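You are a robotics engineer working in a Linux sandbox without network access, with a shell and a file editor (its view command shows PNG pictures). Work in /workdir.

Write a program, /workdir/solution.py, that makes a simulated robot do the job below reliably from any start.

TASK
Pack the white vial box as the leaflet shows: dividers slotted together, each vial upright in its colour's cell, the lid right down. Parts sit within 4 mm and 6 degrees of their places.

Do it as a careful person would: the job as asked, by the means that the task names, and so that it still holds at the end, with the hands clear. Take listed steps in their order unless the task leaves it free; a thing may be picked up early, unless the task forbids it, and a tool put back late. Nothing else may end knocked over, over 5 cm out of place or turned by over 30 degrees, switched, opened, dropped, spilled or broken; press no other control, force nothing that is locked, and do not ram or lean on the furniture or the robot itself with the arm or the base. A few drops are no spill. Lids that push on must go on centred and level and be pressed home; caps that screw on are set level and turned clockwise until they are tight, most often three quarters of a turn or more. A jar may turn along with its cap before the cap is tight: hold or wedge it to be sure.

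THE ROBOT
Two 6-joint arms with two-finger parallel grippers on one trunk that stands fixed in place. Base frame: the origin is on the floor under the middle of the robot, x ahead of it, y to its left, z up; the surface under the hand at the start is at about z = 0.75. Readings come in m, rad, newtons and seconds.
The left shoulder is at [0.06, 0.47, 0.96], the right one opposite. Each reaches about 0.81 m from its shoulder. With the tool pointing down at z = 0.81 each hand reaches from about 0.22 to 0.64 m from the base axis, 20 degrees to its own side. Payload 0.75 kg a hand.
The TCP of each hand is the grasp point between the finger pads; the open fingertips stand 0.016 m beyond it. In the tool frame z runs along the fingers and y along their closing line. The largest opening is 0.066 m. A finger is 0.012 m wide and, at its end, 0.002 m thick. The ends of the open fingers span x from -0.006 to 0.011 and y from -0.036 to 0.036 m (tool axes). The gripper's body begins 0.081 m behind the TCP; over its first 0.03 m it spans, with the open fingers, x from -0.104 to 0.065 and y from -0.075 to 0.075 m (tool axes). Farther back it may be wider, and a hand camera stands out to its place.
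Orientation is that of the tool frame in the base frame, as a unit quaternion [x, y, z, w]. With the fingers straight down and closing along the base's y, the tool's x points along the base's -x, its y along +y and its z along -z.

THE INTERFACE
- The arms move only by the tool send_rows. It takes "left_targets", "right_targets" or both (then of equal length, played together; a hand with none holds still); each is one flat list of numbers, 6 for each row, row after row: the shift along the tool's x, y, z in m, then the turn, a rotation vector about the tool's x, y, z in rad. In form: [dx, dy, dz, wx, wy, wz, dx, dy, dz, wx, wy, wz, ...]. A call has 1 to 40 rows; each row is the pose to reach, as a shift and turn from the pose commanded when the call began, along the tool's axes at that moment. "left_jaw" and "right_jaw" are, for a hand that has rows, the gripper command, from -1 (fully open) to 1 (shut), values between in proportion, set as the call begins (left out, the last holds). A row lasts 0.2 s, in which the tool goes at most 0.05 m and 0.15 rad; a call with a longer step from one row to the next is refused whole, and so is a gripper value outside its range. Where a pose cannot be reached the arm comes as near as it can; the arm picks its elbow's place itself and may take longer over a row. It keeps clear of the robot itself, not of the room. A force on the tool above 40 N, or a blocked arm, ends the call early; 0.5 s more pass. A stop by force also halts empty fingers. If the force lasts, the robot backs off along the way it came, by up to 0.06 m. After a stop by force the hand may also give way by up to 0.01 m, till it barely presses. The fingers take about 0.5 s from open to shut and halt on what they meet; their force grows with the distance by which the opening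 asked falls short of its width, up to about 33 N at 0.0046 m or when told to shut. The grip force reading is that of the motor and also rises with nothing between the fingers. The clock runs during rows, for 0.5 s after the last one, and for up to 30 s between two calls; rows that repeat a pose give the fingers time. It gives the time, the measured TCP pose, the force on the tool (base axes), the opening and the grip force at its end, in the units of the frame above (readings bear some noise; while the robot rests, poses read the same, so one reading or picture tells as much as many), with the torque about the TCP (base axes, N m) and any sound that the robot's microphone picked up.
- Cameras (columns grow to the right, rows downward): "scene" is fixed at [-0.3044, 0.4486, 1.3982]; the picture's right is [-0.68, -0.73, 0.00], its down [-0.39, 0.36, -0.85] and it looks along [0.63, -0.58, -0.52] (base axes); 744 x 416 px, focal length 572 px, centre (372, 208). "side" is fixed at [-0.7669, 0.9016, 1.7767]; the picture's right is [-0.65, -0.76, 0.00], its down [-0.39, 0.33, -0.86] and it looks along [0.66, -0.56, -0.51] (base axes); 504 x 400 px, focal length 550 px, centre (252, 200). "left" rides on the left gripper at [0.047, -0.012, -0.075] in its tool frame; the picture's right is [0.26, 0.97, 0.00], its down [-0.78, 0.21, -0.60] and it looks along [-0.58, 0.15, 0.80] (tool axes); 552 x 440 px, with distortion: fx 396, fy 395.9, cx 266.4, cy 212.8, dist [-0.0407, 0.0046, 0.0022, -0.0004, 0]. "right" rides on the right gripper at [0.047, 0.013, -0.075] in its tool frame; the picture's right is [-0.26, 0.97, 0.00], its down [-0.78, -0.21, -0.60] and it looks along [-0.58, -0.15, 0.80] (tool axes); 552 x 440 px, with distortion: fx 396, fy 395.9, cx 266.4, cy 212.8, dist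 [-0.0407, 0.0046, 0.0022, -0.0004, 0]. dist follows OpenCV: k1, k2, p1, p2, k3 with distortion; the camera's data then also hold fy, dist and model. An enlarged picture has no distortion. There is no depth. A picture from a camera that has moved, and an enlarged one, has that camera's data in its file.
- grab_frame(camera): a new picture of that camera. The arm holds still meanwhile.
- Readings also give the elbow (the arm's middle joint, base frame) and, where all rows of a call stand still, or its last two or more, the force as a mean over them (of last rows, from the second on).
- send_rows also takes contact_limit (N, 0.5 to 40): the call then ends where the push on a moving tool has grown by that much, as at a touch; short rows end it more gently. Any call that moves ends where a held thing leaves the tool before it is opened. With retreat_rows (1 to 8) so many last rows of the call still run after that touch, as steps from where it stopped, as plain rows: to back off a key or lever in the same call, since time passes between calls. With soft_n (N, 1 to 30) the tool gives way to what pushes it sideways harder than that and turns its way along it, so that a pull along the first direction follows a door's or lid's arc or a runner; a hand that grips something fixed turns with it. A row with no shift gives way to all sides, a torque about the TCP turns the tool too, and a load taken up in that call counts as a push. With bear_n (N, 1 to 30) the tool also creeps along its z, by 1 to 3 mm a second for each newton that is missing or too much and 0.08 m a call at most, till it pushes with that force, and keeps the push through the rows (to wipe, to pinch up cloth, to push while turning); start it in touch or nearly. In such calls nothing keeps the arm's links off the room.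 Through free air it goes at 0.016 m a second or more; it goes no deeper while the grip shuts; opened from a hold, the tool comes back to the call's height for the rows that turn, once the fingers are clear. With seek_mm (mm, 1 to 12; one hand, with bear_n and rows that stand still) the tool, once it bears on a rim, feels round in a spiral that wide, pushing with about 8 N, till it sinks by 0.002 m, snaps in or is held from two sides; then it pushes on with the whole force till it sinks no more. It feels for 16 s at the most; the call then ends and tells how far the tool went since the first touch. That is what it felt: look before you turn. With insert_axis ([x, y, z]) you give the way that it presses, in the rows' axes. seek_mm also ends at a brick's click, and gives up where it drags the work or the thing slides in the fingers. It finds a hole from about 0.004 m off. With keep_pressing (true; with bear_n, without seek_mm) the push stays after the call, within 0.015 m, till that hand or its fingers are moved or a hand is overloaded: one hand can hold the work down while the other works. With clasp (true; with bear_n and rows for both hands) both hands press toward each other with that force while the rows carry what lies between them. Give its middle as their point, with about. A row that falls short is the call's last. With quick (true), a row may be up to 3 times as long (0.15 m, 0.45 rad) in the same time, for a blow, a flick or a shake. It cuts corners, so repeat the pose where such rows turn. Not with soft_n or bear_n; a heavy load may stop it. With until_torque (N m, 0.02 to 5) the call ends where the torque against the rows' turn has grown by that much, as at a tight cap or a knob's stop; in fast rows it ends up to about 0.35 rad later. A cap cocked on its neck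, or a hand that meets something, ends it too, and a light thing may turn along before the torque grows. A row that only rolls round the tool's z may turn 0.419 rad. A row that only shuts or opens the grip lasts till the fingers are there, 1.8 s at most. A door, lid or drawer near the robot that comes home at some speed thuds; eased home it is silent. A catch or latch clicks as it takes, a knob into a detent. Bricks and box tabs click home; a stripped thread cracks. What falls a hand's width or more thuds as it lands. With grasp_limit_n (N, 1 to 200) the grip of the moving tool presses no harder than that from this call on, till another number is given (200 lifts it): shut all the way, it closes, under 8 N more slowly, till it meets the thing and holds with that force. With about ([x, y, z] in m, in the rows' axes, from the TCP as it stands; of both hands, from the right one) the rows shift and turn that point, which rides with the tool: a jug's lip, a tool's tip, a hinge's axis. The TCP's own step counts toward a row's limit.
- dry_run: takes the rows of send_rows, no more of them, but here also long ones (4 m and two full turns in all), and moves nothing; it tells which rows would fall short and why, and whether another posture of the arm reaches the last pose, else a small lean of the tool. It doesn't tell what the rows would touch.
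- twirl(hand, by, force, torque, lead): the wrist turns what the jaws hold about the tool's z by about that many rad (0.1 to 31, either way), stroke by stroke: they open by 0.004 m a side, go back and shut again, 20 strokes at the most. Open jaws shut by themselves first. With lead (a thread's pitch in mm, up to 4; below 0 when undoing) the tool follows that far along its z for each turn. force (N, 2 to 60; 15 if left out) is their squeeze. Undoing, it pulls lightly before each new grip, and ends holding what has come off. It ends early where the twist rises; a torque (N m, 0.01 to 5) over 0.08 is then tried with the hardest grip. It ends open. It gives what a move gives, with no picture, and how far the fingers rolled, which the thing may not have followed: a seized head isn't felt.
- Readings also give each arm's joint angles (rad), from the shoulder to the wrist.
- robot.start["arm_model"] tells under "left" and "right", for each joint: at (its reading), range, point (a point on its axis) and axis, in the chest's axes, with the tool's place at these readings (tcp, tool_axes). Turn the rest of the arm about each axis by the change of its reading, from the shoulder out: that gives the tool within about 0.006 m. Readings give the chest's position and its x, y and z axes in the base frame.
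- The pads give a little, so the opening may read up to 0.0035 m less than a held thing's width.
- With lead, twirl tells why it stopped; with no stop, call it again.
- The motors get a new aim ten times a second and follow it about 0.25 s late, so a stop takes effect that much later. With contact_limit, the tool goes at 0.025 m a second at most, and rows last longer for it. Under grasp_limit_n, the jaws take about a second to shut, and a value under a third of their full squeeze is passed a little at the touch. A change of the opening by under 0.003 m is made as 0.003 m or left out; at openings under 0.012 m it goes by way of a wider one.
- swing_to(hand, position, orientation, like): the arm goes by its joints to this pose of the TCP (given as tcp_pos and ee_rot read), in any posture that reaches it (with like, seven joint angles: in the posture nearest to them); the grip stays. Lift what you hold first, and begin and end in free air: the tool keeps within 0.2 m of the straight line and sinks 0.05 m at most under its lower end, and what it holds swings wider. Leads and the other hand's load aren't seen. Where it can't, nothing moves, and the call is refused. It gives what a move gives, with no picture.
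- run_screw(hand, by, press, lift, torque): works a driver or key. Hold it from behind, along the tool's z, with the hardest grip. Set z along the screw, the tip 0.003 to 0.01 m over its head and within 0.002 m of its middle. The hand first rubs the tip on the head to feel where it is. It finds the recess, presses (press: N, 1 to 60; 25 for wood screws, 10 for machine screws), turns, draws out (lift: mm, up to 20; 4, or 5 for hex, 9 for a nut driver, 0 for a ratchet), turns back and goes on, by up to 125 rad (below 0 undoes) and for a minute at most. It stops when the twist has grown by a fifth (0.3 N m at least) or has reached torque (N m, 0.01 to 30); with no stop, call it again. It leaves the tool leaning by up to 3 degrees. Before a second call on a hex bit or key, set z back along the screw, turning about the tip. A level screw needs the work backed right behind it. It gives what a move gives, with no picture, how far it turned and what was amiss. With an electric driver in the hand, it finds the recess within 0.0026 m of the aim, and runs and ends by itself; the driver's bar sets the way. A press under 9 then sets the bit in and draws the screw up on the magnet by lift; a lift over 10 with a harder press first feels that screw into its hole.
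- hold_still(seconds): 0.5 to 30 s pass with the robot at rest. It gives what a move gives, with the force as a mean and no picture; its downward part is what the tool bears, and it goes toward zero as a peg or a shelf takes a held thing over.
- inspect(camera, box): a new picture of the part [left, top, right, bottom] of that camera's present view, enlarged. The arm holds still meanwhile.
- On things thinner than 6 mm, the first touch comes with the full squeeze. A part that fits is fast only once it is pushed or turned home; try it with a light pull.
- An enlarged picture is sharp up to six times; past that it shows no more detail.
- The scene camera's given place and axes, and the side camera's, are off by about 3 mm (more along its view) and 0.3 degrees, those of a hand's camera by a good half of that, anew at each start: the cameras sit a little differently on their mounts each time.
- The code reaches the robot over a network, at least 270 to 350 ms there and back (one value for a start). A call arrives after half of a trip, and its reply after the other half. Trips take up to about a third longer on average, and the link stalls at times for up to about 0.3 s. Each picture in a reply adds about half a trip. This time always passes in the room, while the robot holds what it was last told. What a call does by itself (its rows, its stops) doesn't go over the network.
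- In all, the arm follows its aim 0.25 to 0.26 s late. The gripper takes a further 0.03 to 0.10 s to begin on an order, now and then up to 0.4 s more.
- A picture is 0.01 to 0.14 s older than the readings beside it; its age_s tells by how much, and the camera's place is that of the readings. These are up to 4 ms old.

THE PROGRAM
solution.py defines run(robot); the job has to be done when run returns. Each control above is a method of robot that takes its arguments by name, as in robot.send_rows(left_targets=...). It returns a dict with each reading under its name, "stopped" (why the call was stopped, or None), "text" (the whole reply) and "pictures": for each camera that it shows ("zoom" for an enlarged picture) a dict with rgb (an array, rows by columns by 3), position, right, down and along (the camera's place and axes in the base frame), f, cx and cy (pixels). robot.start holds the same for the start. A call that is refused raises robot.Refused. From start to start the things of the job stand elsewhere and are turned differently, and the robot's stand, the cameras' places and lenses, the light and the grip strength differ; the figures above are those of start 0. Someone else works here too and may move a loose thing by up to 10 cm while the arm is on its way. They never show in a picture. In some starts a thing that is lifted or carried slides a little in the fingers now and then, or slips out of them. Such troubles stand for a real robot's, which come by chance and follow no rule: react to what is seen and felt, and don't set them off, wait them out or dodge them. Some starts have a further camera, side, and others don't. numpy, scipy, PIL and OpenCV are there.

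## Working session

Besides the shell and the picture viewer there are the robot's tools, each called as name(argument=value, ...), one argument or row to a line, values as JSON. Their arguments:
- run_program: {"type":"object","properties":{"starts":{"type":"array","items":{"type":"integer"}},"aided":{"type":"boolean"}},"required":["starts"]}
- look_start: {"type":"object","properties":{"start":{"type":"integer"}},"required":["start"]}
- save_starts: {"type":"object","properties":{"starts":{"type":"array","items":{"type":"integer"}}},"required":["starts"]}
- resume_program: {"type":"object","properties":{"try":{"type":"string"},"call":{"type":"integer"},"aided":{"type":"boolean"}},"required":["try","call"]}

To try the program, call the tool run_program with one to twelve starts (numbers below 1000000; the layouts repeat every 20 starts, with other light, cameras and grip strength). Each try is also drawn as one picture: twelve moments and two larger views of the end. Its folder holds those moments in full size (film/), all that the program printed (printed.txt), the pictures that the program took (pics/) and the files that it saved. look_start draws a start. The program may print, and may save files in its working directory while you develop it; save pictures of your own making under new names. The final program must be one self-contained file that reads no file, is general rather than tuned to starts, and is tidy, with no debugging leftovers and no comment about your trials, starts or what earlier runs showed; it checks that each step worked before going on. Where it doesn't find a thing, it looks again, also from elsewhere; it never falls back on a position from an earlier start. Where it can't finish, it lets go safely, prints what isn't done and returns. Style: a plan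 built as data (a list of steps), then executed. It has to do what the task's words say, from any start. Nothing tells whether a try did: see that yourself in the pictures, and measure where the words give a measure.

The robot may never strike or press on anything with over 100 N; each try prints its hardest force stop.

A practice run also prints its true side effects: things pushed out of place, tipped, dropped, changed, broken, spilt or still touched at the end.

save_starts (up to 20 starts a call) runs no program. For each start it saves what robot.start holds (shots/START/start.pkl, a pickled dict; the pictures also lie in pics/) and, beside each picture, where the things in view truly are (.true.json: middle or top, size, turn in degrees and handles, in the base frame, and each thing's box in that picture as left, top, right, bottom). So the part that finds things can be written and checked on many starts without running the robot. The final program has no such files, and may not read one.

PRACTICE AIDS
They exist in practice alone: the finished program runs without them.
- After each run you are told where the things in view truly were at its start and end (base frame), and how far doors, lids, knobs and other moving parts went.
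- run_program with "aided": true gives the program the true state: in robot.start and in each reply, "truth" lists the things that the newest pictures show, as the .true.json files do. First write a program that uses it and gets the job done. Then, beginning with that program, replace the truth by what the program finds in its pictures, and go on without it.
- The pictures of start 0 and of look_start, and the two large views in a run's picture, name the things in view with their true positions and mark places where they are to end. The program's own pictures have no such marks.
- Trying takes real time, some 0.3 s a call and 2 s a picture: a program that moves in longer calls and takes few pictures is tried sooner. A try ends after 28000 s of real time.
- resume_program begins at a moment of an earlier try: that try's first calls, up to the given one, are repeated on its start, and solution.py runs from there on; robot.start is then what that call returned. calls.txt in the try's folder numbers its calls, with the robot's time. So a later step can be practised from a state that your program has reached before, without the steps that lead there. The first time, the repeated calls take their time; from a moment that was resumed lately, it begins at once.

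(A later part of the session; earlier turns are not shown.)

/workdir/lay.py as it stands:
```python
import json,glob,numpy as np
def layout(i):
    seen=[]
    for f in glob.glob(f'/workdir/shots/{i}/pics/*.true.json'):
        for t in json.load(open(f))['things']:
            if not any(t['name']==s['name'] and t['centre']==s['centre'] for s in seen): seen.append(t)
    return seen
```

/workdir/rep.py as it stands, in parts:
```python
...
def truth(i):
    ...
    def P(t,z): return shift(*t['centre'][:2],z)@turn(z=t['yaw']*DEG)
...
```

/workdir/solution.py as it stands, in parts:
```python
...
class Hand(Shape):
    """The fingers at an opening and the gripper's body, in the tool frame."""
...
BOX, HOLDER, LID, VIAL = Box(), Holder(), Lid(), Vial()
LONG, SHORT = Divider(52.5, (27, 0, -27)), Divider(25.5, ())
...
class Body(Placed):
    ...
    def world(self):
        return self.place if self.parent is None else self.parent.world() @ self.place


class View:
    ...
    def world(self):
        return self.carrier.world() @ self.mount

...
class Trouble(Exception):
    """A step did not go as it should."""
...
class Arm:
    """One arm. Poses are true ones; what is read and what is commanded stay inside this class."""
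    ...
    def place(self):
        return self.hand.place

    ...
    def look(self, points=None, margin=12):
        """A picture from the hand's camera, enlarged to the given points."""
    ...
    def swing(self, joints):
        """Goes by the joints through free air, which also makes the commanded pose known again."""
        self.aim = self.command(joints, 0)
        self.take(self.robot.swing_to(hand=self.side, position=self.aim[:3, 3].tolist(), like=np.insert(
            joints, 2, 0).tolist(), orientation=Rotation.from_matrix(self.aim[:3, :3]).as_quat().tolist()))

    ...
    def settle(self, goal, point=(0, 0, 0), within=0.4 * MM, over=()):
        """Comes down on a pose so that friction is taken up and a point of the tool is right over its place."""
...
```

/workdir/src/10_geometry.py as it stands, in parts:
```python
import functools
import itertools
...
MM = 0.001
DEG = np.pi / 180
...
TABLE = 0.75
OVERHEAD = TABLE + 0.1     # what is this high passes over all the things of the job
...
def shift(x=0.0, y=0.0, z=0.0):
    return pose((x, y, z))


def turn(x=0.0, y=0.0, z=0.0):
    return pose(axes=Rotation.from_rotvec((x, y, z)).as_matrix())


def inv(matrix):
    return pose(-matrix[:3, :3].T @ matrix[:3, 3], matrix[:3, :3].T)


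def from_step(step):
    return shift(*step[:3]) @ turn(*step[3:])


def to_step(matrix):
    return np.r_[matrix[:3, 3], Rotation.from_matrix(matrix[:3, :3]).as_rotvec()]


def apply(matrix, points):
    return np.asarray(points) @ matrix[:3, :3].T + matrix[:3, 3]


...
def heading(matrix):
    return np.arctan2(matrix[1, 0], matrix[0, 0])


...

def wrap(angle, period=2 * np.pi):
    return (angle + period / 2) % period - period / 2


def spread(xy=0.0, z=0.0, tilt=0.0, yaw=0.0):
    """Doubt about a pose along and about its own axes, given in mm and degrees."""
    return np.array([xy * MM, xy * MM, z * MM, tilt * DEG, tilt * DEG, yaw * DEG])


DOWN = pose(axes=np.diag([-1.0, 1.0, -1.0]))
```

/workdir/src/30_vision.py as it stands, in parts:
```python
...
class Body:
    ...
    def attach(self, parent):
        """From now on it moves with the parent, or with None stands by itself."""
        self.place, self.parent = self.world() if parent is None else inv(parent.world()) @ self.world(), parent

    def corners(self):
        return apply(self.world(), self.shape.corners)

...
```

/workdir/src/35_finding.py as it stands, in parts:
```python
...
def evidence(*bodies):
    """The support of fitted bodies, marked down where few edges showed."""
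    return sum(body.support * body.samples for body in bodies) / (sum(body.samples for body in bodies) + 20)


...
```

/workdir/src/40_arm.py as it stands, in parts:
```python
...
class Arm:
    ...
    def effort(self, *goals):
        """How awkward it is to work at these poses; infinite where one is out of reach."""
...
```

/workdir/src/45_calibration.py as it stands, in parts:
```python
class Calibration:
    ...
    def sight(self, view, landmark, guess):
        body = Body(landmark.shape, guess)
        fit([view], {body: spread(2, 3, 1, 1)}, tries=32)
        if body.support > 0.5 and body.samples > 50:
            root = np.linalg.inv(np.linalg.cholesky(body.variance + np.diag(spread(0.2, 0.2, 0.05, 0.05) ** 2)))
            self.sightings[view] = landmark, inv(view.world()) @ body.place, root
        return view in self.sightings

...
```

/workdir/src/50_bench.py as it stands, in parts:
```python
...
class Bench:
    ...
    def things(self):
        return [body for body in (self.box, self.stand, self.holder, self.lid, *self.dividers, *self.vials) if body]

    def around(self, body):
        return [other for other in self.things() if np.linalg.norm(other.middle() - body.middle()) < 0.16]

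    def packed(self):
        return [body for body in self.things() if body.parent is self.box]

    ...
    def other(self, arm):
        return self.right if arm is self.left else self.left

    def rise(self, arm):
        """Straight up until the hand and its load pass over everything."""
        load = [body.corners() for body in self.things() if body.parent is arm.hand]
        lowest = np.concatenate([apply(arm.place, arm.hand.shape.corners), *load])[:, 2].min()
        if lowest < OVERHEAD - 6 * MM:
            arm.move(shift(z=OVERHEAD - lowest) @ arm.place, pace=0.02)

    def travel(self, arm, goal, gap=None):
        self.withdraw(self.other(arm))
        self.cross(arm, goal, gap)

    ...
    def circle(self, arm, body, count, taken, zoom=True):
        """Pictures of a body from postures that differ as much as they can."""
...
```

```bash
cd /workdir && cat src/40_arm.py src/45_calibration.py
```

```text
# ---------------------------------------------------------------- the arms

class Trouble(Exception):
    """A step did not go as it should."""


def about(axis, angle):
    cross = np.array([[0, -axis[2], axis[1]], [axis[2], 0, -axis[0]], [-axis[1], axis[0], 0]])
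    return np.eye(3) + np.sin(angle) * cross + (1 - np.cos(angle)) * cross @ cross


def camera_pose(picture):
    return pose(picture["position"], square_up(np.array([picture[k] for k in ("right", "down", "along")]).T))


class Arm:
    """One arm. Poses are true ones; what is read and what is commanded stay inside this class."""

    MOTORS = [0, 1, 3, 4, 5, 6]
    SAG = np.array([0, 0.043, 0.033, 0, 0, 0])                     # rad for each m of lever
    FRICTION = np.array([0.005, 0.012, 0.0065, 0.002, 0.002, 0.004])  # rad that a joint trails its aim
    STRAIGHT, OPEN = 0.195, 0.066

    def __init__(self, robot, side):
        self.robot, self.side = robot, side
        model, chest = robot.start["arm_model"][side], np.array(robot.start["chest position"])
        self.rest, points, axes, self.limits = (np.array(model[key], float)[self.MOTORS]
                                                for key in ("at", "point", "axis", "range"))
        self.points, self.axes = points + chest, unit(axes)
        self.tool = pose(model["tcp"] + chest, square_up(np.array(model["tool_axes"]).T))
        self.shoulder = self.points[1]
        self.offset, self.joints, self.way, self.synced = np.zeros(6), self.rest, np.zeros(6), False
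        self.hand = Body(None, np.eye(4))
        self.take(robot.start)
        self.aim = self.read.copy()
        self.picture = robot.start["pictures"][side]
        self.given_mount = inv(self.read) @ camera_pose(self.picture)
        self.mount = self.plain_mount = self.find_mount()

    # kinematics

    def forward(self, joints):
        """The tool's pose at these joint angles, and how it moves with each of them."""
        axes, origin, lines, pivots = np.eye(3), np.zeros(3), [], []
        for axis, point, angle in zip(self.axes, self.points, joints - self.rest):
            lines.append(axes @ axis)
            pivots.append(axes @ point + origin)
            axes = axes @ about(axis, angle)
            origin = pivots[-1] - axes @ point
        tool = pose(origin, axes) @ self.tool
        return tool, np.c_[np.cross(lines, tool[:3, 3] - pivots), lines].T

    def refine(self, goal, joints):
        for _ in range(25):
            tool, jacobian = self.forward(joints)
            miss = np.r_[goal[:3, 3] - tool[:3, 3], tool[:3, :3] @ to_step(inv(tool) @ goal)[3:]]
            if np.abs(miss).max() < 1e-6:
                return joints
            step = np.linalg.solve(jacobian.T @ jacobian + 1e-8 * np.eye(6), jacobian.T @ miss)
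            joints = joints + step * min(1, 0.4 / np.abs(step).max())
        return None

    def solve(self, goal, bend=0.3):
        """Joint angles for a pose, with the elbow up and bent by that much at least, or None."""
        wrist, home = goal[:3, 3] - 0.2 * goal[:3, 2] - self.shoulder, self.points[4] - self.shoulder
        if np.linalg.norm(wrist) > 0.606:
            return None
        seed = np.array([self.rest[0], 0.3, 1.4, 0, 1.4, 0])
        seed[0] += self.axes[0, 2] * wrap(np.arctan2(wrist[1], wrist[0]) - np.arctan2(home[1], home[0]))
        seed[5] = heading(inv(self.forward(seed)[0]) @ goal)
        joints = self.refine(goal, seed)
        if joints is None:
            return None
        joints[5] = wrap(joints[5])
        inside = (joints > self.limits[:, 0] + 0.15).all() and (joints < self.limits[:, 1] - 0.15).all()
        return joints if inside and joints[2] > self.STRAIGHT + bend and joints[4] > 0.3 else None

    def command(self, joints, way):
        """The pose to ask for so that the joints, coming that way, get to these angles."""
        sag = -self.SAG * self.forward(joints)[1][2]
        return self.forward(joints - self.offset - sag + self.FRICTION * way)[0]

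    # readings

    def take(self, reply):
        side = self.side
        self.gap = reply[side + "_finger_gap"]
        self.hand.shape = hand_shape(round(self.gap, 4))
        self.locate(pose(reply[side + "_tcp_pos"], Rotation.from_quat(reply[side + "_ee_rot"]).as_matrix()),
                    np.array(reply[side + "_joint angles"])[self.MOTORS])

    def locate(self, read, near):
        joints = self.refine(read, near)
        self.read, self.joints = read, near if joints is None else joints
        self.hand.place = self.forward(self.joints + self.offset)[0]

    @property
    def place(self):
        return self.hand.place

    def find_mount(self):
        """The camera's place on the hand, by where the fingers show in its picture."""
        picture = self.picture
        lens = np.array([[picture["f"], 0, picture["cx"] - 0.5], [0, picture["fy"], picture["cy"] - 0.5], [0, 0, 1]])
        square = lens.copy()
        square[1, 1] = square[0, 0]
        rgb = cv2.undistort(np.asarray(picture["rgb"]), lens, np.array(picture["dist"]), None, square)
        view = View({**picture, "rgb": rgb}, Body(None, np.eye(4)), self.given_mount)
        fingers = Body(self.hand.shape, np.eye(4))
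        fit([view], {fingers: spread(2, 2.5, 0.15, 0.15)}, tries=100)
        return inv(fingers.place) @ self.given_mount

    def vantages(self, target):
        """Postures, well above the bench, from which the camera sees a point aslant between the fingers."""
        postures, eye = [], self.mount[:3, 3]
        slants = ((-25, 20), (-25, 32), (-12, 20), (-12, 40), (0, 30), (0, 44), (12, 44))
        for yaw, (pitch, angle), distance in itertools.product(range(0, 360, 30), slants, (0.26, 0.32, 0.38)):
            sight = eye + distance * unit((-np.tan(angle * DEG), -eye[1] / 0.09, 1))
            goal = shift(*target) @ turn(z=yaw * DEG) @ turn(y=pitch * DEG) @ DOWN @ shift(*-sight)
            if goal[2, 3] > CRUISE and 0.24 < goal[0, 3] < target[0] + 0.04:
                postures.append(self.solve(goal))
        return [joints for joints in postures if joints is not None]

    def look(self, points=None, margin=12):
        """A picture from the hand's camera, enlarged to the given points."""
        height, width = self.picture["rgb"].shape[:2]
        box = np.array([0, 0, width, height])
        if points is not None:
            local = apply(inv(self.place @ self.mount), points)
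            pixels = self.picture["f"] * local[:, :2] / np.maximum(local[:, 2:], 0.02)
            pixels = np.clip(pixels + (self.picture["cx"], self.picture["cy"]), 0, box[2:])
            middle = (pixels.min(0) + pixels.max(0)) / 2
            half = box[2:] / 2 * np.clip(((np.ptp(pixels, axis=0) + 2 * margin) / box[2:]).max(), 1 / 5, 1)
            middle = np.clip(middle, half, box[2:] - half)
            box = np.r_[middle - half, middle + half]
        picture = self.robot.inspect(camera=self.side, box=[round(float(x)) for x in box])["pictures"]["zoom"]
        self.locate(camera_pose(picture) @ inv(self.given_mount), self.joints)
        view = View(picture, Body(self.hand.shape, self.place), self.mount)
        view.arm, view.joints = self, self.joints
        return view

    def rebase(self, view):
        """Brings the camera's place in an earlier view up to date with the calibration."""
        view.hand.place, view.mount = self.forward(view.joints + self.offset)[0], self.mount
        return view

    # moves

    def send(self, aims, gap=None, **options):
        """Plays commanded poses, one for each row."""
        if gap is not None:
            options[self.side + "_jaw"] = float(np.clip(1 - 2 * gap / self.OPEN, -1, 1))
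        for first in range(0, len(aims), 22):
            rows = [to_step(inv(self.aim) @ aim) for aim in aims[first:first + 22]]
            reply = self.robot.send_rows(**{self.side + "_targets": np.ravel(rows).tolist()}, **options)
            self.aim = aims[first:first + 22][-1]
            self.heed(reply)

    def heed(self, reply):
        """Takes the readings. After a stop the commanded pose is only roughly known."""
        self.take(reply)
        if reply["stopped"]:
            self.aim, self.synced = self.command(self.joints + self.offset, 0), False
            raise Trouble(f"the {self.side} arm was stopped: {reply['stopped']}")

    def swing(self, joints):
        """Goes by the joints through free air, which also makes the commanded pose known again."""
        aim = self.command(joints, 0)
        try:
            reply = self.robot.swing_to(hand=self.side, position=aim[:3, 3].tolist(),
                                        orientation=Rotation.from_matrix(aim[:3, :3]).as_quat().tolist(),
                                        like=np.insert(joints - self.offset, 2, 0).tolist())
        except self.robot.Refused as refusal:
            raise Trouble(f"the {self.side} arm cannot swing there: {refusal}") from None
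        self.aim, self.way, self.synced = aim, np.zeros(6), True
        self.heed(reply)

    def effort(self, *goals):
        """How awkward it is to work at these poses; infinite where one is out of reach."""
        postures = [self.solve(goal) for goal in goals]
        if any(joints is None for joints in postures):
            return np.inf
        ahead = max(apply(goal, hand_shape(self.OPEN).corners)[:, 0].max() for goal in goals)
        return (0.15 * abs(postures[0][5] - self.joints[5]) + 2 * max(abs(postures[0][5]) - 2.4, 0)
                + 2 * max(0.8 - min(joints[2] for joints in postures), 0) + 25 * max(ahead - 0.55, 0))

    def move(self, *goals, pace=0.035, gap=None):
        """Straight lines through the goals, with each joint's aim led by what its friction takes."""
        start, joints, aims = self.place, self.joints + self.offset, []
        stuck = joints
        for goal in goals:
            end = self.solve(goal, 0.1)
            if end is None:
                raise Trouble(f"the {self.side} arm does not reach {goal[:3, 3].round(3)}")
            turning = max(np.abs(end - joints).max(), np.linalg.norm(to_step(inv(start) @ goal)[3:]))
            count = int(np.ceil(max(np.linalg.norm((goal - start)[:3, 3]) / pace, turning / min(0.12, 4 * pace), 1)))
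            for part in np.arange(1, count + 1) / count:
                between = joints + (end - joints) * part
                exact = self.refine(pose(start[:3, 3] + (goal - start)[:3, 3] * part,
                                         self.forward(between)[0][:3, :3]), between)
                between = between if exact is None else exact
                moves = np.abs(between - stuck) > 0.001
                self.way, stuck = np.where(moves, np.sign(between - stuck), self.way), np.where(moves, between, stuck)
                aims.append(self.command(between, self.way))
            start, joints = goal, end
        self.send(self.spaced(aims), gap)

    def spaced(self, aims):
        """The same poses, with rows put in where a step is too long."""
        rows = [self.aim]
        for aim in aims:
            last, step = rows[-1], to_step(inv(rows[-1]) @ aim)
            count = int(max(np.linalg.norm(step[:3]) / 0.047, np.linalg.norm(step[3:]) / 0.14)) + 1
            rows += [last @ from_step(step * k / count) for k in range(1, count + 1)]
        return rows[1:]

    def glide(self, goal, point=(0, 0, 0), pace=0.004):
        """Shifts the aim by what a point of the tool lacks, and tells what it then still lacks.

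        The orientation is left alone, which keeps the wrist from wandering."""
        way = apply(goal, point) - apply(self.place, point)
        count = int(np.linalg.norm(way) / pace) + 1
        self.send([shift(*(way * k / count)) @ self.aim for k in range(1, count + 1)])
        return apply(goal, point) - apply(self.place, point)

    def slant(self, goal):
        """A steep way down to a pose on which the waist, shoulder and elbow all keep turning."""
        tool, jacobian = self.forward(self.refine(goal, self.joints))
        waist, shoulder, elbow = unit(jacobian[:3, :3].T + np.cross(jacobian[3:, :3].T, -0.2 * tool[:3, 2]))
        return (shoulder + elbow) / -(shoulder + elbow)[2] + 0.25 * waist

    def settle(self, goal, point=(0, 0, 0), within=0.8 * MM, way=None, gap=None):
        """Comes down on a pose in one direction, so that friction is taken up and a point of the tool is right."""
        way = self.slant(goal) if way is None else way
        for attempt in range(4):
            self.move(shift(*(-26 * MM * way)) @ goal, shift(*(-12 * MM * way)) @ goal, pace=0.012, gap=gap)
            for back in (5 * MM, 0):
                miss = self.glide(shift(*(-back * way)) @ goal, point)
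            askew = np.linalg.norm(to_step(inv(self.place) @ goal)[3:])
            if max(np.linalg.norm(miss + way * miss[2]), askew / 20) < within * (1 + 0.35 * attempt):
                return
        raise Trouble(f"the {self.side} hand does not come to rest at its place")

    def grip(self, gap, force=200):
        """Opens or shuts the fingers where the hand stands."""
        self.send([self.aim] * 2, gap, grasp_limit_n=force)


class Calibration:
    """Works out the arms' joint offsets from views of level things that stay where they are."""

    DOUBT = np.array([15, 8, 8, 45, 20, 25, 4, 4, 4]) / 1000    # rad: six joints, then the camera's turn

    def __init__(self, arms):
        self.arms, self.sightings = list(arms), {}
        self.found = np.zeros((len(self.arms), 9))

    def add(self, view, landmark):
        """Takes up a view in which the landmark may lie some centimetres from where it is expected."""
        guesses = matches(landmark.shape, view, spread(4, 10, 3, 3), 2, landmark.place)
        if guesses and self.sight(view, landmark, max(guesses, key=evidence).place):
            self.solve()

    def sight(self, view, landmark, guess):
        body = Body(landmark.shape, guess)
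        fit([view], {body: spread(2, 3, 1, 1)}, tries=32)
        if body.support > 0.5 and body.samples > 50:
            root = np.linalg.inv(np.linalg.cholesky(body.variance + np.diag(spread(0.2, 0.2, 0.05, 0.05) ** 2)))
            self.sightings[view] = landmark, inv(view.world()) @ body.place, root
        return view in self.sightings

    def polish(self):
        """Fits each view again from where the landmark now should be, and drops those that disagree."""
        for view, (landmark, _, _) in list(self.sightings.items()):
            self.sight(view, landmark, landmark.place)
        while self.sightings and max((misses := self.solve()).values()) > 2.5:
            del self.sightings[max(misses, key=misses.get)]

    def turn_round(self, landmark):
        """Gives a landmark that looks the same from both ends the opposite heading."""
        landmark.place = landmark.place @ turn(z=np.pi)
        for view, (mark, seen, root) in self.sightings.items():
            if mark is landmark:
                self.sightings[view] = mark, seen @ turn(z=np.pi), root * (-1, -1, 1, -1, -1, 1)

    def count(self, arm, landmark):
        return sum(view.arm is arm and sighting[0] is landmark for view, sighting in self.sightings.items())

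    def solve(self):
        """Updates the arms and the landmarks, and tells how badly each view still fits."""
        landmarks = list(dict.fromkeys(sighting[0] for sighting in self.sightings.values()))

        def misses(guess):
            self.found = guess[:self.found.size].reshape(self.found.shape)
            for arm, found in zip(self.arms, self.found * self.DOUBT):
                arm.offset, arm.mount = found[:6], turn(*found[6:]) @ arm.plain_mount
            for landmark, (x, y, yaw) in zip(landmarks, guess[self.found.size:].reshape(-1, 3)):
                landmark.place = shift(x, y, TABLE) @ turn(z=yaw)
            return np.concatenate([self.found.ravel()] + [
                root @ to_step(inv(view.arm.rebase(view).world() @ seen) @ landmark.place)
                for view, (landmark, seen, root) in self.sightings.items()])

        first = np.r_[self.found.ravel(), np.ravel([(*mark.place[:2, 3], heading(mark.place)) for mark in landmarks])]
        left = misses(least_squares(misses, first, x_scale="jac", max_nfev=15).x)[self.found.size:]
        for arm in self.arms:
            arm.locate(arm.read, arm.joints)
        return dict(zip(self.sightings, np.sqrt((left.reshape(-1, 6) ** 2).mean(1))))
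```

```bash
cd /workdir && cat src/50_bench.py; cat build.py; cat dev.py; cat rep.py
```

```text
# ---------------------------------------------------------------- what stands where

SURVEY = (("left", 0.34, 0, 18), ("right", -0.06, -20, 12), ("right", -0.2, 10, 15), ("right", -0.34, 0, 18),
          ("right", -0.45, 20, 15), ("left", 0.06, 20, 16), ("left", 0.15, -20, 12), ("left", 0.24, 0, 15))


def best_of(candidates, least, enough):
    """The best of some scored candidates; the search ends at one that is good enough."""
    best = None
    for score, candidate in candidates:
        if score > least:
            least, best = score, candidate
        if least > enough:
            break
    return best


class Bench:
    """The arms, the things on the bench as they were last seen, and the ways of finding them."""

    def __init__(self, robot):
        self.left, self.right = self.arms = Arm(robot, "left"), Arm(robot, "right")
        self.calibration = Calibration(self.arms)
        self.box = self.stand = self.holder = self.lid = None
        self.dividers, self.vials, self.views = [], [], []

    def things(self):
        return [body for body in (self.box, self.stand, self.holder, self.lid, *self.dividers, *self.vials) if body]

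    def around(self, body):
        return [other for other in self.things() if np.linalg.norm(other.middle() - body.middle()) < 0.16]

    def packed(self):
        return [body for body in self.things() if body.parent is self.box]

    # getting about

    def other(self, arm):
        return self.right if arm is self.left else self.left

    def rise(self, arm):
        """Straight up until the hand and its load pass over everything."""
        load = [body.corners() for body in self.things() if body.parent is arm.hand]
        lowest = np.concatenate([apply(arm.place, arm.hand.shape.corners), *load])[:, 2].min()
        if lowest < OVERHEAD - 6 * MM:
            arm.move(shift(z=OVERHEAD - lowest) @ arm.place, pace=0.02)

    def travel(self, arm, goal, gap=None):
        self.withdraw(self.other(arm))
        self.cross(arm, goal, gap)

    def cross(self, arm, goal, gap=None):
        self.rise(arm)
        if not arm.synced or lean(arm.place @ DOWN) > 15 * DEG:
            arm.swing(arm.solve(shift(z=max(CRUISE - goal[2, 3], 0)) @ goal, 0) if arm.solve(
                shift(z=max(CRUISE - goal[2, 3], 0)) @ goal, 0) is not None else arm.solve(goal, 0))
        arm.move(goal, gap=gap)

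    def withdraw(self, arm):
        """Takes a hand out of the middle, to its own side."""
        side = np.sign(arm.shoulder[1])
        if arm.place[1, 3] * side < 0.3:
            goals = [shift(0.3, 0.34 * side, CRUISE) @ turn(z=yaw * DEG) @ DOWN for yaw in range(0, 360, 15)]
            self.cross(arm, min(goals, key=arm.effort))

    def view_from(self, arm, joints, points=None, margin=30):
        """A picture from a posture, or None where the arm cannot get there."""
        if joints is None:
            return None
        if arm.forward(joints)[0][1, 3] * np.sign(arm.shoulder[1]) < 0.3:
            self.withdraw(self.other(arm))
        self.rise(arm)
        try:
            arm.swing(joints)
        except Trouble:
            return None
        if arm.gap < arm.OPEN - 3 * MM and not any(body.parent is arm.hand for body in self.things()):
            arm.grip(arm.OPEN)
        return arm.look(points, margin)

    def survey(self, again=0):
        """Pictures of the whole bench; each further survey takes them from other places."""
        views = []
        for side, y, yaw, pitch in SURVEY:
            arm = getattr(self, side)
            goal = (shift(0.25 + 0.045 * again, y + 0.05 * np.sign(y) * (again % 2), 1.12 - 0.025 * again)
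                    @ turn(z=yaw * (-1) ** again * DEG) @ turn(y=(pitch - 4 * again) * DEG) @ DOWN)
            views.append(self.view_from(arm, arm.solve(goal)))
        return [view for view in views if view]

    def circle(self, arm, body, count, taken, zoom=True):
        """Pictures of a body from postures that differ as much as they can."""
        postures = arm.vantages(body.middle())
        for _ in range(min(count, len(postures))):
            taken.append(max(postures, key=lambda joints: min(
                np.linalg.norm((joints - other) * (1, 1, 1, 1, 1, 0.4)) for other in taken or [arm.joints])))
            view = self.view_from(arm, taken[-1], body.corners() if zoom else None, 40)
            if view:
                yield view

    def search(self, find, name, last=None):
        """Tries the pictures at hand, then new ones of the last known place, then new surveys."""
        if self.views and find([view.arm.rebase(view) for view in self.views]):
            return
        if last is not None:
            arm = self.left if last.middle()[1] > 0.03 else self.right
            if find(list(self.circle(arm, last, 3, [], zoom=False))):
                return
        for again in (0, 1, 2)[bool(self.views):]:
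            if find(self.survey(again)):
                return
        raise Trouble(f"the {name} is not to be found")

    # finding

    def get_bearings(self):
        """Finds the box and the stand, calibrates the arms on them, and finds the other things."""
        self.views = self.survey()
        self.search(self.calibrate_right, "box")
        self.search(self.calibrate_left, "vial stand")
        self.search(self.find_holder, "divider holder")
        views = [view.arm.rebase(view) for view in self.views]
        self.find_lid(views)
        self.find_vials(views)
        self.views = []

    def calibrate(self, arm, landmarks):
        """Whether the landmarks, each with a number of views, were seen well enough to calibrate the arm."""
        taken, before = [], dict(self.calibration.sightings)
        for landmark, count in landmarks:
            for view in self.circle(arm, landmark, count, taken):
                self.calibration.add(view, landmark)
        self.calibration.polish()
        if self.calibration.count(arm, landmarks[0][0]) >= landmarks[0][1] - 1:
            return True
        self.calibration.sightings = before
        self.calibration.solve()
        return False

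    def calibrate_right(self, views):
        views = sorted(views, key=lambda view: view.arm is not self.right)
        box = best_of(((evidence(body) + 0.3 * min(1, sum(label_showing([view], body, side) for side in (1, -1))), body)
                       for view in views for body in matches(BOX, view, spread(4, 10, 3, 3), 2)), 0.52, 0.72)
        if box is None or not self.calibrate(self.right, [(box, 4)]):
            return False
        views = [view.arm.rebase(view) for view in (*self.calibration.sightings, *views) if view.arm is self.right]
        if label_showing(views, box, 1) > label_showing(views, box, -1):
            self.calibration.turn_round(box)
        self.box = box
        return True

    def calibrate_left(self, views):
        stand = best_of(((evidence(body) + 0.08 * count, body) for view in views if view.arm is self.left
                         for body, count in stands(view)), 0.75, np.inf)
        if stand is None or not self.calibrate(self.left, [(stand, 3), (self.box, 1)]):
            return False
        self.stand = stand
        return True

    def find_box(self, views):
        def candidates():
            for view in views:
                for guess in rectangles(view, BOX, 2):
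                    box = Body(BOX, guess @ turn(z=np.pi * (np.cos(heading(guess) - heading(self.box.place)) < 0)))
                    inside = [Body(body.shape, body.place, box) for body in self.packed()]
                    fit(views, {box: spread(3, 0.5, 0.2, 2)}, inside, tries=24)
                    yield evidence(box, *inside), box
        found = best_of(candidates(), 0.5, 0.6)
        if found:
            self.box.place = found.place
        return found

    def find_holder(self, views):
        def candidates():
            for view in sorted(views, key=lambda view: abs(view.world()[1, 3] + 0.3)):
                for guess, flip in itertools.product(rectangles(view, HOLDER, 2), (0, np.pi)):
                    holder = Body(HOLDER, guess @ turn(z=flip))
                    cards = [Body(LONG if half > 20 else SHORT, shift(x * MM, y * MM, HOLDER.TOP * MM), holder)
                             for x, y, half in HOLDER.SEATS]
                    fit(views, {holder: spread(3, 0.5, 0.2, 2)}, cards, tries=16)
                    yield evidence(holder, *sorted(cards, key=evidence)[len(self.packed()):]), (holder, cards)
        found = best_of(candidates(), 0.47, 0.55)
        if found:
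            self.holder, cards = found
            self.dividers = [card for card in self.dividers if card.parent is self.box] + [
                card for card in cards if card.support > 0.3]
        return found

    def find_lid(self, views):
        def candidates():
            for view in sorted(views, key=lambda view: abs(view.world()[1, 3] + 0.3)):
                for guess in rectangles(view, LID, 3):
                    lid = Body(LID, guess @ shift(z=4 * MM))
                    fit(views, {lid: spread(3, 3, 4, 2)}, tries=24)
                    yield evidence(lid) + 0.3 * print_showing(views, lid), lid
        self.lid = best_of(candidates(), 0.55, 0.8)
        return self.lid

    def find_vials(self, views):
        """Adds the standing vials that the views show and that are not known yet."""
        for view in views:
            for colour, point in caps(view):
                if all(np.linalg.norm(vial.middle()[:2] - point[:2]) > 16 * MM for vial in self.vials):
                    in_stand = (np.abs(apply(inv(self.stand.place), point)[:2]) < np.array(STAND.HALF) * MM).all()
                    vial = Body(VIAL, shift(*point[:2], TABLE + STAND.FLOOR * MM * in_stand), colour=colour)
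                    self.vials.append(vial)
import glob,sys
s=''.join(open(f).read() for f in sorted(glob.glob('/workdir/src/*.py')))
for extra in sys.argv[1:]: s+='\n\n'+open(extra).read()
open('/workdir/solution.py','w').write(s)
import glob,json,cv2,numpy as np,sys,os
np.set_printoptions(precision=2,suppress=True,linewidth=200)
def load_src(upto='99'):
    g={}
    for f in sorted(glob.glob('/workdir/src/*.py')):
        if os.path.basename(f)[:2]<=upto: exec(compile(open(f).read(),f,'exec'),g)
    return g
G=load_src(); globals().update({k:v for k,v in G.items() if not k.startswith('__')})
from mont import mont
def pic(path):
    c=json.load(open(path[:-4]+'.json')); c['rgb']=cv2.imread(path)[...,::-1].copy(); return c
def campose(c): return pose(c['position'],square_up(np.array([c['right'],c['down'],c['along']]).T))
def draw(view,probes,sc=1):
    im=cv2.resize(np.clip(view.rgb[...,::-1]*1.0*150/np.percentile(view.rgb,80),0,255).astype(np.uint8),None,fx=sc,fy=sc,interpolation=cv2.INTER_CUBIC)
    for p in probes:
        if p.view is not view: continue
        for u,h in zip(p.pixels,p.hits):
            u=((u+.5)*sc-.5)*16
            cv2.circle(im,(int(u[0]),int(u[1])),20,(0,255,0) if h>.4 else (0,0,255),-1,cv2.LINE_AA,4)
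    return im
# offline replay of survey data (runs 015/016) + truth
from dev import *
import pickle,glob
from lay import layout
STANDS={2:(.34,.09),10:(.34,.24),12:(.39,.19),16:(.34,.24)}
def truth(i):
    L=layout(i); T={}
    def P(t,z): return shift(*t['centre'][:2],z)@turn(z=t['yaw']*DEG)
    for t in L:
        n=t['name']
        if n=='white vial box': T['box']=P(t,.75)
        if n.startswith('long'): T['long']=P(t,.755); T['holder']=P(t,.75)@shift(.02,.01)
        if n=='white box lid': T['lid']=P(t,t['centre'][2]-.0255); T['lidtilt']=t['tilt']
        if n=='vial stand': T['stand']=P(t,.75)
        if 'sealed' in n: T.setdefault('vials',[]).append((n.split()[0],np.array(t['centre'])))
    if 'stand' not in T: T['stand']=shift(*STANDS[i],.75)@turn(z=-np.pi/2)
    return T
class Replay:
    def __init__(s,i):
        s.start=pickle.load(open(f'/workdir/shots/{i}/start.pkl','rb'))
        s.files=sorted(glob.glob(f'/workdir/runs/01[56]_start{i}/pics/*zoom.png')); s.k=0
    def inspect(s,camera,box):
        s.k+=1; return {'pictures':{'zoom':pic(s.files[s.k-1])}}
ORDER='LRRRRRRRRLLLLLLL'
def views(i,arms=None):
    r=Replay(i); A={'L':Arm(r,'left'),'R':Arm(r,'right')}; V=[]
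    for a in A.values():
        if hasattr(a,'find_fingers'): a.find_fingers()
    for h,f in zip(ORDER,r.files):
        a=A[h]; q=a.solve(campose(pic(f))@inv(a.given_mount),0.0)
        if q is not None: a.joints=q
        V.append(a.look())
    return A,V
def calibrated(i):
    A,V=views(i); found,box,stand=pickle.load(open(f'/workdir/v/cal{i}.pkl','rb'))
    for a,f in zip(A.values(),found*Calibration.DOUBT): a.offset,a.mount=f[:6],turn(*f[6:])@a.plain_mount
    return A,[v.arm.rebase(v) for v in V],Body(BOX,box),Body(STAND,stand)
S=spread(1,1,1,1)
def err(T,b):
    e=to_step(inv(T)@b.world())/S; return f'{np.hypot(*e[:2]):.0f},{wrap(e[5],180):.0f}'
```

```bash
cd /workdir && cat x2.py; cat lay.py | head -40; ls runs | tail -30; ls start0/pics
```

```text
def run(robot):
    np.set_printoptions(precision=2,suppress=True,linewidth=200)
    L,R=(Arm(robot,s) for s in('left','right'))
    def st(x,y,z,pitch): return shift(x,y,z)@turn(y=pitch*DEG)@DOWN
    def cal(a,name,n,taken):
        b=[t for t in robot.start['truth'] if t['name']==name]
        c=np.array([t['centre'] for t in robot.start['truth'] if 'sealed' in t['name'] and t['centre'][2]>.791])
        b=b[0] if b else dict(centre=[*((c.min(0)+c.max(0))/2)[:2],.761],yaw=-90,size=[.2,.12,.022])
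        B=shift(*b['centre'])@turn(z=b['yaw']*DEG)
        pts=apply(B,np.array(list(itertools.product((-.5,.5),repeat=3)))*b['size'])
        V=a.vantages(np.array(b['centre']))
        for k in range(n):
            q=max(V,key=lambda q:min(np.linalg.norm((q-t)*(1,1,1,1,1,.4)) for t in taken or [a.joints])); taken.append(q)
            try: a.swing(q)
            except robot.Refused as e: print('refused',q,e)
            a.look(pts,45)
        return taken
    L.swing(L.solve(st(.27,.35,1.1,10))); L.look()
    R.swing(R.solve(st(.27,-.08,1.1,10))); R.look()
    cal(R,'white vial box',4,[])
    for p in((.27,-.21,1.1,10),(.36,-.28,1.1,10),(.27,-.35,1.1,10)): R.swing(R.solve(st(*p))); R.look()
    for p in((.36,.28,1.1,10),(.27,.21,1.1,10),(.27,.08,1.1,10)): L.swing(L.solve(st(*p))); L.look()
    cal(L,'vial stand',3,cal(L,'white vial box',1,[]))
import json,glob,numpy as np
def layout(i):
    seen=[]
    for f in glob.glob(f'/workdir/shots/{i}/pics/*.true.json'):
        for t in json.load(open(f))['things']:
            if not any(t['name']==s['name'] and t['centre']==s['centre'] for s in seen): seen.append(t)
    return seen
008_start13
008_start4
009_start1
010_start4
011_start4
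012_start11
012_start19
013_start11
013_start4
014_start4
015_start0
015_start1
015_start2
015_start3
015_start4
015_start5
015_start6
015_start7
015_start8
015_start9
016_start10
016_start11
016_start12
016_start13
016_start14
016_start15
016_start16
016_start17
016_start18
016_start19
000_left.json
000_left.png
000_right.json
000_right.png
000_scene.json
000_scene.png
000_side.json
000_side.png
```

View /workdir/start0/pics/000_scene.png

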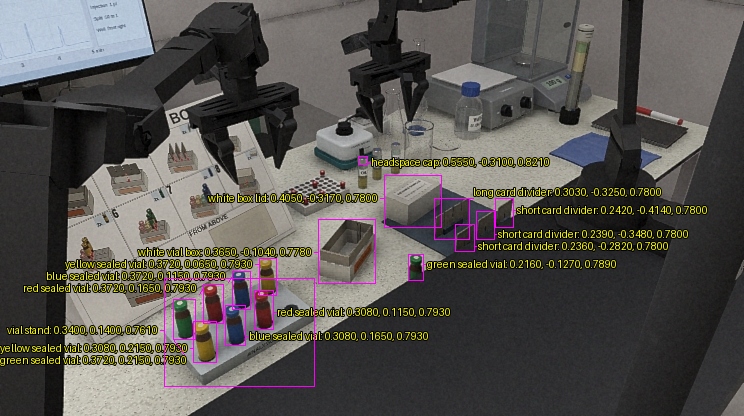

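```bash
cd /workdir && cat > t.py <<'E'
from rep import *
for i in range(20):
    T=truth(i)
    f=lambda P:f"({P[0,3]:.3f},{P[1,3]:.3f},{heading(P)/DEG:.0f})"
    st=T['stand']
    loose=[(c,p.round(3).tolist()) for c,p in T['vials'] if p[2]<.791]
    print(i,'box',f(T['box']),'hold',f(T['holder']),'lid',f(T['lid']),T['lidtilt'],'stand',f(st),len(T['vials']),loose)
E
OPENBLAS_NUM_THREADS=1 python3 t.py
```

```text
0 box (0.365,-0.104,-65) hold (0.314,-0.344,-87) lid (0.405,-0.317,-83) 0 stand (0.340,0.140,-90) 8 [('green', [0.216, -0.127, 0.789])]
1 box (0.419,-0.129,-78) hold (0.382,-0.340,-69) lid (0.473,-0.290,-18) 0 stand (0.390,0.140,-90) 8 [('green', [0.322, -0.125, 0.789])]
2 box (0.371,-0.168,-75) hold (0.331,-0.388,-93) lid (0.431,-0.380,-105) 0 stand (0.340,0.090,-90) 8 [('yellow', [0.355, -0.023, 0.789]), ('green', [0.216, -0.067, 0.789])]
3 box (0.366,-0.039,-94) hold (0.323,-0.289,-96) lid (0.490,-0.211,91) 0 stand (0.340,0.190,-90) 8 [('yellow', [0.28, 0.029, 0.789]), ('green', [0.236, 0.064, 0.789]), ('green', [0.324, 0.372, 0.789])]
4 box (0.367,-0.060,-107) hold (0.334,-0.294,-84) lid (0.422,-0.276,-106) 0 stand (0.340,0.190,-90) 8 [('yellow', [0.306, 0.04, 0.789]), ('green', [0.35, 0.366, 0.789])]
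5 box (0.420,-0.200,-90) hold (0.375,-0.428,-82) lid (0.493,-0.366,169) 4 stand (0.390,0.040,-90) 8 [('yellow', [0.301, -0.137, 0.789])]
6 box (0.419,-0.115,-74) hold (0.392,-0.335,-86) lid (0.509,-0.371,-20) 4 stand (0.390,0.140,-90) 8 [('green', [0.402, -0.007, 0.789]), ('green', [0.285, 0.196, 0.789])]
7 box (0.372,-0.061,-79) hold (0.317,-0.286,-86) lid (0.401,-0.243,23) 0 stand (0.340,0.190,-90) 8 [('green', [0.263, 0.05, 0.789])]
8 box (0.423,-0.210,-91) hold (0.355,-0.443,-114) lid (0.445,-0.481,57) 0 stand (0.390,0.040,-90) 8 [('yellow', [0.415, -0.096, 0.789])]
9 box (0.372,-0.082,-112) hold (0.338,-0.291,-88) lid (0.461,-0.264,118) 4 stand (0.340,0.190,-90) 8 [('green', [0.222, 0.002, 0.789])]
10 box (0.368,0.000,-108) hold (0.348,-0.238,-85) lid (0.464,-0.231,33) 4 stand (0.340,0.240,-90) 8 [('green', [0.279, 0.109, 0.789]), ('green', [0.369, 0.354, 0.789])]
11 box (0.471,-0.011,-96) hold (0.421,-0.248,-98) lid (0.547,-0.180,35) 3 stand (0.440,0.240,-90) 8 [('green', [0.436, 0.124, 0.789]), ('green', [0.475, 0.44, 0.789])]
12 box (0.419,-0.063,-95) hold (0.392,-0.285,-92) lid (0.531,-0.299,-107) 4 stand (0.390,0.190,-90) 8 [('yellow', [0.413, 0.059, 0.789]), ('green', [0.235, -0.028, 0.789])]
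13 box (0.416,-0.093,-84) hold (0.377,-0.341,-84) lid (0.506,-0.373,118) 5 stand (0.390,0.140,-90) 8 [('green', [0.317, -0.092, 0.789])]
14 box (0.370,-0.100,-90) hold (0.323,-0.345,-90) lid (0.449,-0.349,143) 4 stand (0.340,0.140,-90) 8 [('green', [0.295, -0.105, 0.789]), ('green', [0.354, 0.254, 0.789])]
15 box (0.367,-0.175,-66) hold (0.327,-0.382,-94) lid (0.431,-0.346,48) 0 stand (0.340,0.090,-90) 8 []
16 box (0.369,-0.025,-75) hold (0.315,-0.241,-97) lid (0.434,-0.291,98) 5 stand (0.340,0.240,-90) 8 [('green', [0.229, 0.015, 0.789]), ('green', [0.348, 0.381, 0.789])]
17 box (0.418,-0.049,-86) hold (0.361,-0.295,-104) lid (0.480,-0.353,69) 5 stand (0.390,0.190,-90) 8 [('green', [0.359, 0.055, 0.789])]
18 box (0.367,-0.148,-91) hold (0.316,-0.382,-85) lid (0.405,-0.352,-156) 0 stand (0.338,0.083,-92) 8 [('green', [0.304, -0.054, 0.789]), ('green', [0.373, 0.225, 0.789])]
19 box (0.375,-0.097,-80) hold (0.316,-0.334,-95) lid (0.426,-0.298,97) 8 stand (0.340,0.140,-90) 8 [('green', [0.301, -0.094, 0.761]), ('green', [0.345, 0.252, 0.789])]
```

```bash
cd /workdir && python3 - <<'E'
import re
p='src/50_bench.py'; s=open(p).read()
a=s.index("        if not arm.synced or lean"); b=s.index("        arm.move(goal, gap=gap)")
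s=s[:a]+"        if not arm.synced:\n            arm.swing(arm.joints + arm.offset)\n"+s[b:]
open(p,'w').write(s)
p='src/10_geometry.py'; s=open(p).read()
s=s.replace('''def wrap(angle''','''def levelled(matrix, height=TABLE):
    return shift(*matrix[:2, 3], height) @ turn(z=heading(matrix))


def wrap(angle''')
open(p,'w').write(s)
E
cat > src/60_handling.py <<'E'


# ---------------------------------------------------------------- taking things and putting them down

def pinch(x, z):
    """The tool's pose on a thing, with the middle of the pads at x and the fingertips at z, in mm."""
    return shift(x * MM, 0, (z + Hand.TIP) * MM) @ DOWN @ shift(-Hand.PAD * MM)


@dataclasses.dataclass
class Grip:
    """How a kind of thing is held: where, how deep, how wide it is there, how far to open, how hard."""

    tool: np.ndarray
    depth: float
    width: float
    opening: float
    force: float
    play: np.ndarray    # how far it may lie from its usual place in the fingers


CARD_PLAY = np.r_[np.array([1.5, 0.25, 1]) * MM, np.array([0.5, 1.5, 0.4]) * DEG]
GRIPS = {LONG: Grip(pinch(-40.5, 39), 11 * MM, 2.1 * MM, 14 * MM, 200, CARD_PLAY),
         SHORT: Grip(pinch(-13.5, 39), 11 * MM, 2.1 * MM, 14 * MM, 200, CARD_PLAY),
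         VIAL: Grip(pinch(0, 68.5), 9.5 * MM, 20.5 * MM, 36 * MM, 200,
                    np.r_[np.array([2, 0.6, 1]) * MM, np.array([0.7, 2, 0]) * DEG]),
         LID: Grip(pinch(0, 35), 16 * MM, 61.8 * MM, Arm.OPEN, 15, CARD_PLAY)}
HALF_TURNS = [turn(z=yaw * DEG) for yaw in (0, 180)]


def overhead(goal, reach):
    """The pose straight above a goal at which all that lies so far below the TCP passes over the things."""
    return shift(z=max(OVERHEAD + reach - goal[2, 3], 0)) @ goal


class Handler(Bench):

    def observe(self, arm, doubts, points, seen=()):
        """Takes a picture of some points, and fits the bodies to it."""
        view = arm.look(points, 25)
        fit([view], doubts, seen, self.around(next(iter(doubts))))
        return view

    def carrier(self, body):
        return next((arm for arm in self.arms if body.parent is arm.hand), None)

    def descend(self, arm, goals, point):
        """Glides through the goals; tells how far it stays above the last, or above one where it is held up."""
        for goal in goals:
            short = -arm.glide(goal, point)[2]
            if short > 3.5 * MM:
                break
        return short + goal[2, 3] - goals[-1][2, 3]

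    def pick(self, arm, body, sight):
        """Looks at a thing from above, takes it and lifts it."""
        grip, tips = GRIPS[body.shape], (Hand.PAD * MM, 0, Hand.TIP * MM)
        self.travel(arm, overhead(body.world() @ grip.tool, Hand.TIP * MM), arm.OPEN)
        sight(arm, body)
        goal = body.world() @ grip.tool
        arm.settle(goal @ shift(z=-grip.depth - 3 * MM), tips, gap=grip.opening)
        if self.descend(arm, [goal @ shift(z=-grip.depth / 2), goal], tips) > 3.5 * MM:
            raise Trouble("the fingers came down on something")
        arm.grip(0, grip.force)
        self.check_hold(arm, body)
        held = to_step(inv(body.world()) @ arm.place @ inv(grip.tool)) * (1, 0, 1, 0, 1, 0)
        body.parent, body.place = arm.hand, inv(from_step(held) @ grip.tool)
        arm.move(shift(z=25 * MM) @ arm.place, pace=0.006)
        self.rise(arm)
        self.check_hold(arm, body)

    def check_hold(self, arm, body):
        if not -4 * MM < arm.gap - GRIPS[body.shape].width < 2 * MM:
            raise Trouble(f"the {arm.side} hand has not got it")

    def release(self, arm, body, parent):
        grip = GRIPS[body.shape]
        body.attach(parent)
        arm.grip(min(grip.width + 11 * MM, arm.OPEN))
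        arm.move(shift(z=grip.depth + 12 * MM) @ arm.place, pace=0.006)
        self.rise(arm)

    def sight_box(self, arm, load=None):
        """Finds the box, the dividers in it and the hand's load exactly."""
        box, cards = self.box, [card for card in self.dividers if card.parent is self.box]
        box.place = levelled(box.place)
        doubts = {box: spread(2.5, 1, 0.3, 2)}
        doubts.update({card: spread(0.3, 0.4, 0.5, 2 if card.shape is SHORT else 0.2) for card in cards})
        if load:
            doubts[load] = GRIPS[load.shape].play
        view = self.observe(arm, doubts, np.concatenate([body.corners() for body in doubts]))
        if evidence(box) < 0.35:
            raise Trouble("the box is not where it was")
        return view


# ---------------------------------------------------------------- the steps of the job

class Packer(Handler):

    def sight_card(self, arm, card):
        self.holder.place = levelled(self.holder.place)
        cards = [other for other in self.dividers if other.parent is self.holder]
        doubts = {card: np.r_[np.array([2, 0.3, 0.2]) * MM, np.array([1, 0.2, 0.4]) * DEG],
                  self.holder: spread(3, 1, 0.3, 1.5)}
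        self.observe(arm, doubts, card.corners(), cards)
        if evidence(card) < 0.3:
            raise Trouble("the divider is not where it was")

    def set_divider(self, shape, seat):
        arm, grip = self.right, GRIPS[shape]
        card = next((card for card in self.dividers if card.parent is arm.hand), None)
        if card is None:
            card, flip = min(((card, flip) for card in self.dividers for flip in HALF_TURNS
                              if card.shape is shape and card.parent is self.holder),
                             key=lambda option: arm.effort(option[0].world() @ option[1] @ grip.tool))
            card.place = card.place @ flip
            self.pick(arm, card, self.sight_card)
        above = shift(z=OVERHEAD - TABLE - BOX.FLOOR * MM)
        seat = min((seat @ flip for flip in HALF_TURNS),
                   key=lambda seat: arm.effort(self.box.place @ above @ seat @ grip.tool))
        self.travel(arm, self.box.place @ above @ seat @ grip.tool)
        self.sight_box(arm, card)
        self.enter(arm, card, seat)
        self.release(arm, card, self.box)
        card.place = seat
        self.sight_box(arm)

    def enter(self, arm, card, seat):
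        """Dips one corner into the box, slides it to the wall, levels the card and lowers it."""
        half, held, frame = card.shape.half, inv(card.place), self.box.place @ seat
        rim, slope = (BOX.TOP - BOX.FLOOR) * MM, 0.5
        end = np.sign(frame[:3, 0] @ (frame[:3, 3] - arm.shoulder))
        corner, foot = apply(card.place, (end * half, 0, 0)), card.place[:3, 3]

        def dipped(depth):
            return (frame @ shift(end * (half - 1.4 * MM + slope * depth), 0, rim - depth)
                    @ turn(y=end * 3.1 * MM / half) @ shift(-end * half) @ held)

        arm.settle(dipped(-3 * MM), corner, way=frame[:3, :3] @ (end * slope, 0, -1))
        arm.glide(dipped(9 * MM), corner)
        pushed = apply(inv(frame), card.world()[:3, 3])[0]
        self.box.place = shift(*frame[:3, 0] * pushed) @ self.box.place
        frame = self.box.place @ seat
        arm.move(frame @ shift(z=rim - 11 * MM) @ held, pace=0.002)
        stages = [frame @ shift(z=height * MM) @ held for height in (32, 22, 10, 1)]
        short = self.descend(arm, stages, foot)
        if short > 2.5 * MM:
            raise Trouble(f"the divider sticks {short / MM:.0f} mm above its place")
E
cat > src/70_plan.py <<'E'


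# ---------------------------------------------------------------- the plan

def make_plan():
    floor = BOX.FLOOR * MM
    plan = [("find the things", Packer.get_bearings, ()),
            ("long divider", Packer.set_divider, (LONG, shift(z=floor)))]
    plan += [(f"short divider {k + 1}", Packer.set_divider, (SHORT, shift(x * MM, 0, floor) @ turn(z=np.pi / 2)))
             for k, x in enumerate((0, -27, 27))]
    return plan


def run(robot):
    packer, plan = Packer(robot), make_plan()
    for done, (name, action, arguments) in enumerate(plan):
        for _ in range(2):
            try:
                action(packer, *arguments)
                break
            except Trouble as trouble:
                print(f"{name}: {trouble}")
        else:
            print("Not done:", ", ".join(step[0] for step in plan[done:]))
            return
    print("The box is packed.")
E
sed -i 's/^import functools/import dataclasses\nimport functools/' src/10_geometry.py
cat > dbg.py <<'E'
# ---- development only: logs and overlays
import pickle, time
np.set_printoptions(precision=1, suppress=True, linewidth=200)
_LOG = open('log.txt', 'w'); _S = spread(1, 1, 1, 1); _N = [0]; _T = {'t': 0, 'truth': None, 'calls': 0}
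def log(*a): print(f"[{_T['calls']:3d} {_T['t']:5.0f}]", *a, file=_LOG, flush=True)
_NAMES = {BOX: 'box', HOLDER: 'holder', STAND: 'stand', LID: 'lid', VIAL: 'vial', LONG: 'long', SHORT: 'short'}
def _draw(view, probes):
    im = np.clip(view.rgb[..., ::-1] * 170. / np.percentile(view.rgb, 90), 0, 255).astype(np.uint8).copy()
    for p in probes:
        if p.view is view:
            for u, h in zip(p.pixels * 16, p.hits):
                cv2.circle(im, (int(u[0]), int(u[1])), 22, (0, 255, 0) if h > .4 else (0, 0, 255), -1, cv2.LINE_AA, 4)
    return im
_fit = fit
def fit(*a, **k):
    _T['probes'] = _fit(*a, **k); return _T['probes']
_observe = Handler.observe
def observe(self, arm, doubts, *a, **k):
    before = {b: b.place.copy() for b in doubts}
    state = [(_NAMES[b.shape], b.world(), b.colour, 'hand' if self.carrier(b) else _NAMES.get(b.parent and b.parent.shape), doubts.get(b)) for b in self.things()]
    view = _observe(self, arm, doubts, *a, **k); _N[0] += 1
    cv2.imwrite(f'o{_N[0]:02d}.jpg', _draw(view, _T['probes']))
    pickle.dump(dict(state=state, hand=view.hand.place, mount=view.mount, gap=arm.gap, f=view.f, centre=view.centre, call=_T['calls']), open(f'o{_N[0]:02d}.pkl', 'wb'))
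    log(f'o{_N[0]:02d}', arm.side)
    for b in doubts:
        log('    ', _NAMES[b.shape], 'HELD' * bool(self.carrier(b)), to_step(inv(before[b]) @ b.place) / _S, f'sup {b.support:.2f} n {b.samples:.0f} sd', np.sqrt(np.diag(b.variance)) / _S)
    return view
Handler.observe = observe
_glide = Arm.glide
def glide(self, goal, point=(0, 0, 0), *a, **k):
    m = _glide(self, goal, point, *a, **k)
    log('  glide z', round(apply(self.place, point)[2] * 1000 - 750, 1), 'miss', m / MM, 'rot', to_step(inv(self.place) @ goal)[3:] / DEG, 'F', np.array(_T['last'][self.side + '_ft_force'])); return m
Arm.glide = glide
_grip = Arm.grip
def grip(self, gap, *a, **k):
    _grip(self, gap, *a, **k); log('  grip', round(gap * 1000, 1), '->', round(self.gap * 1000, 2), _T['last'][self.side + '_grasp_force'])
Arm.grip = grip
_move = Arm.move
def move(self, *goals, **k):
    _move(self, *goals, **k); log('  move', (goals[-1][:3, 3] * 1000).round(), 'miss', (goals[-1] - self.place)[:3, 3] / MM, to_step(inv(self.place) @ goals[-1])[3:] / DEG, 'gap', round(self.gap * 1000, 2))
Arm.move = move
class _Spy:
    def __init__(s, r): s.r = r; s.start = r.start; s.Refused = r.Refused
    def __getattr__(s, n):
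        def call(**k):
            r = getattr(s.r, n)(**k); _T['calls'] += 1; _T['t'] = r.get('time_s', _T['t'])
            if 'left_ft_force' in r: _T['last'] = r
            if r.get('stopped'): log('STOPPED', r['stopped'])
            for line in r['text'].splitlines():
                if any(w in line.lower() for w in ('sound', 'click', 'thud', 'heard')): log('SOUND', line[:200])
            return r
        return call
_run = run; _print = print
def print(*a, **k):
    if 'file' not in k: log('PRINT', *a)
    _print(*a, **k)
_make_plan = make_plan
def make_plan():
    def wrap_(name, action):
        def f(self, *a):
            log('====', name); action(self, *a)
            if name == 'find the things':
                for b in self.things(): log('    ', _NAMES[b.shape], b.colour, (b.world()[:3, 3] * 1000), round(heading(b.world()) / DEG), round(b.support, 2))
        return f
    return [(n, wrap_(n, a), args) for n, a, args in _make_plan()]
def run(robot):
    _run(_Spy(robot)); log('cpu', time.process_time())
E
python3 build.py dbg.py && python3 -c "import ast;ast.parse(open('solution.py').read())"
```

```text
(no output)
```

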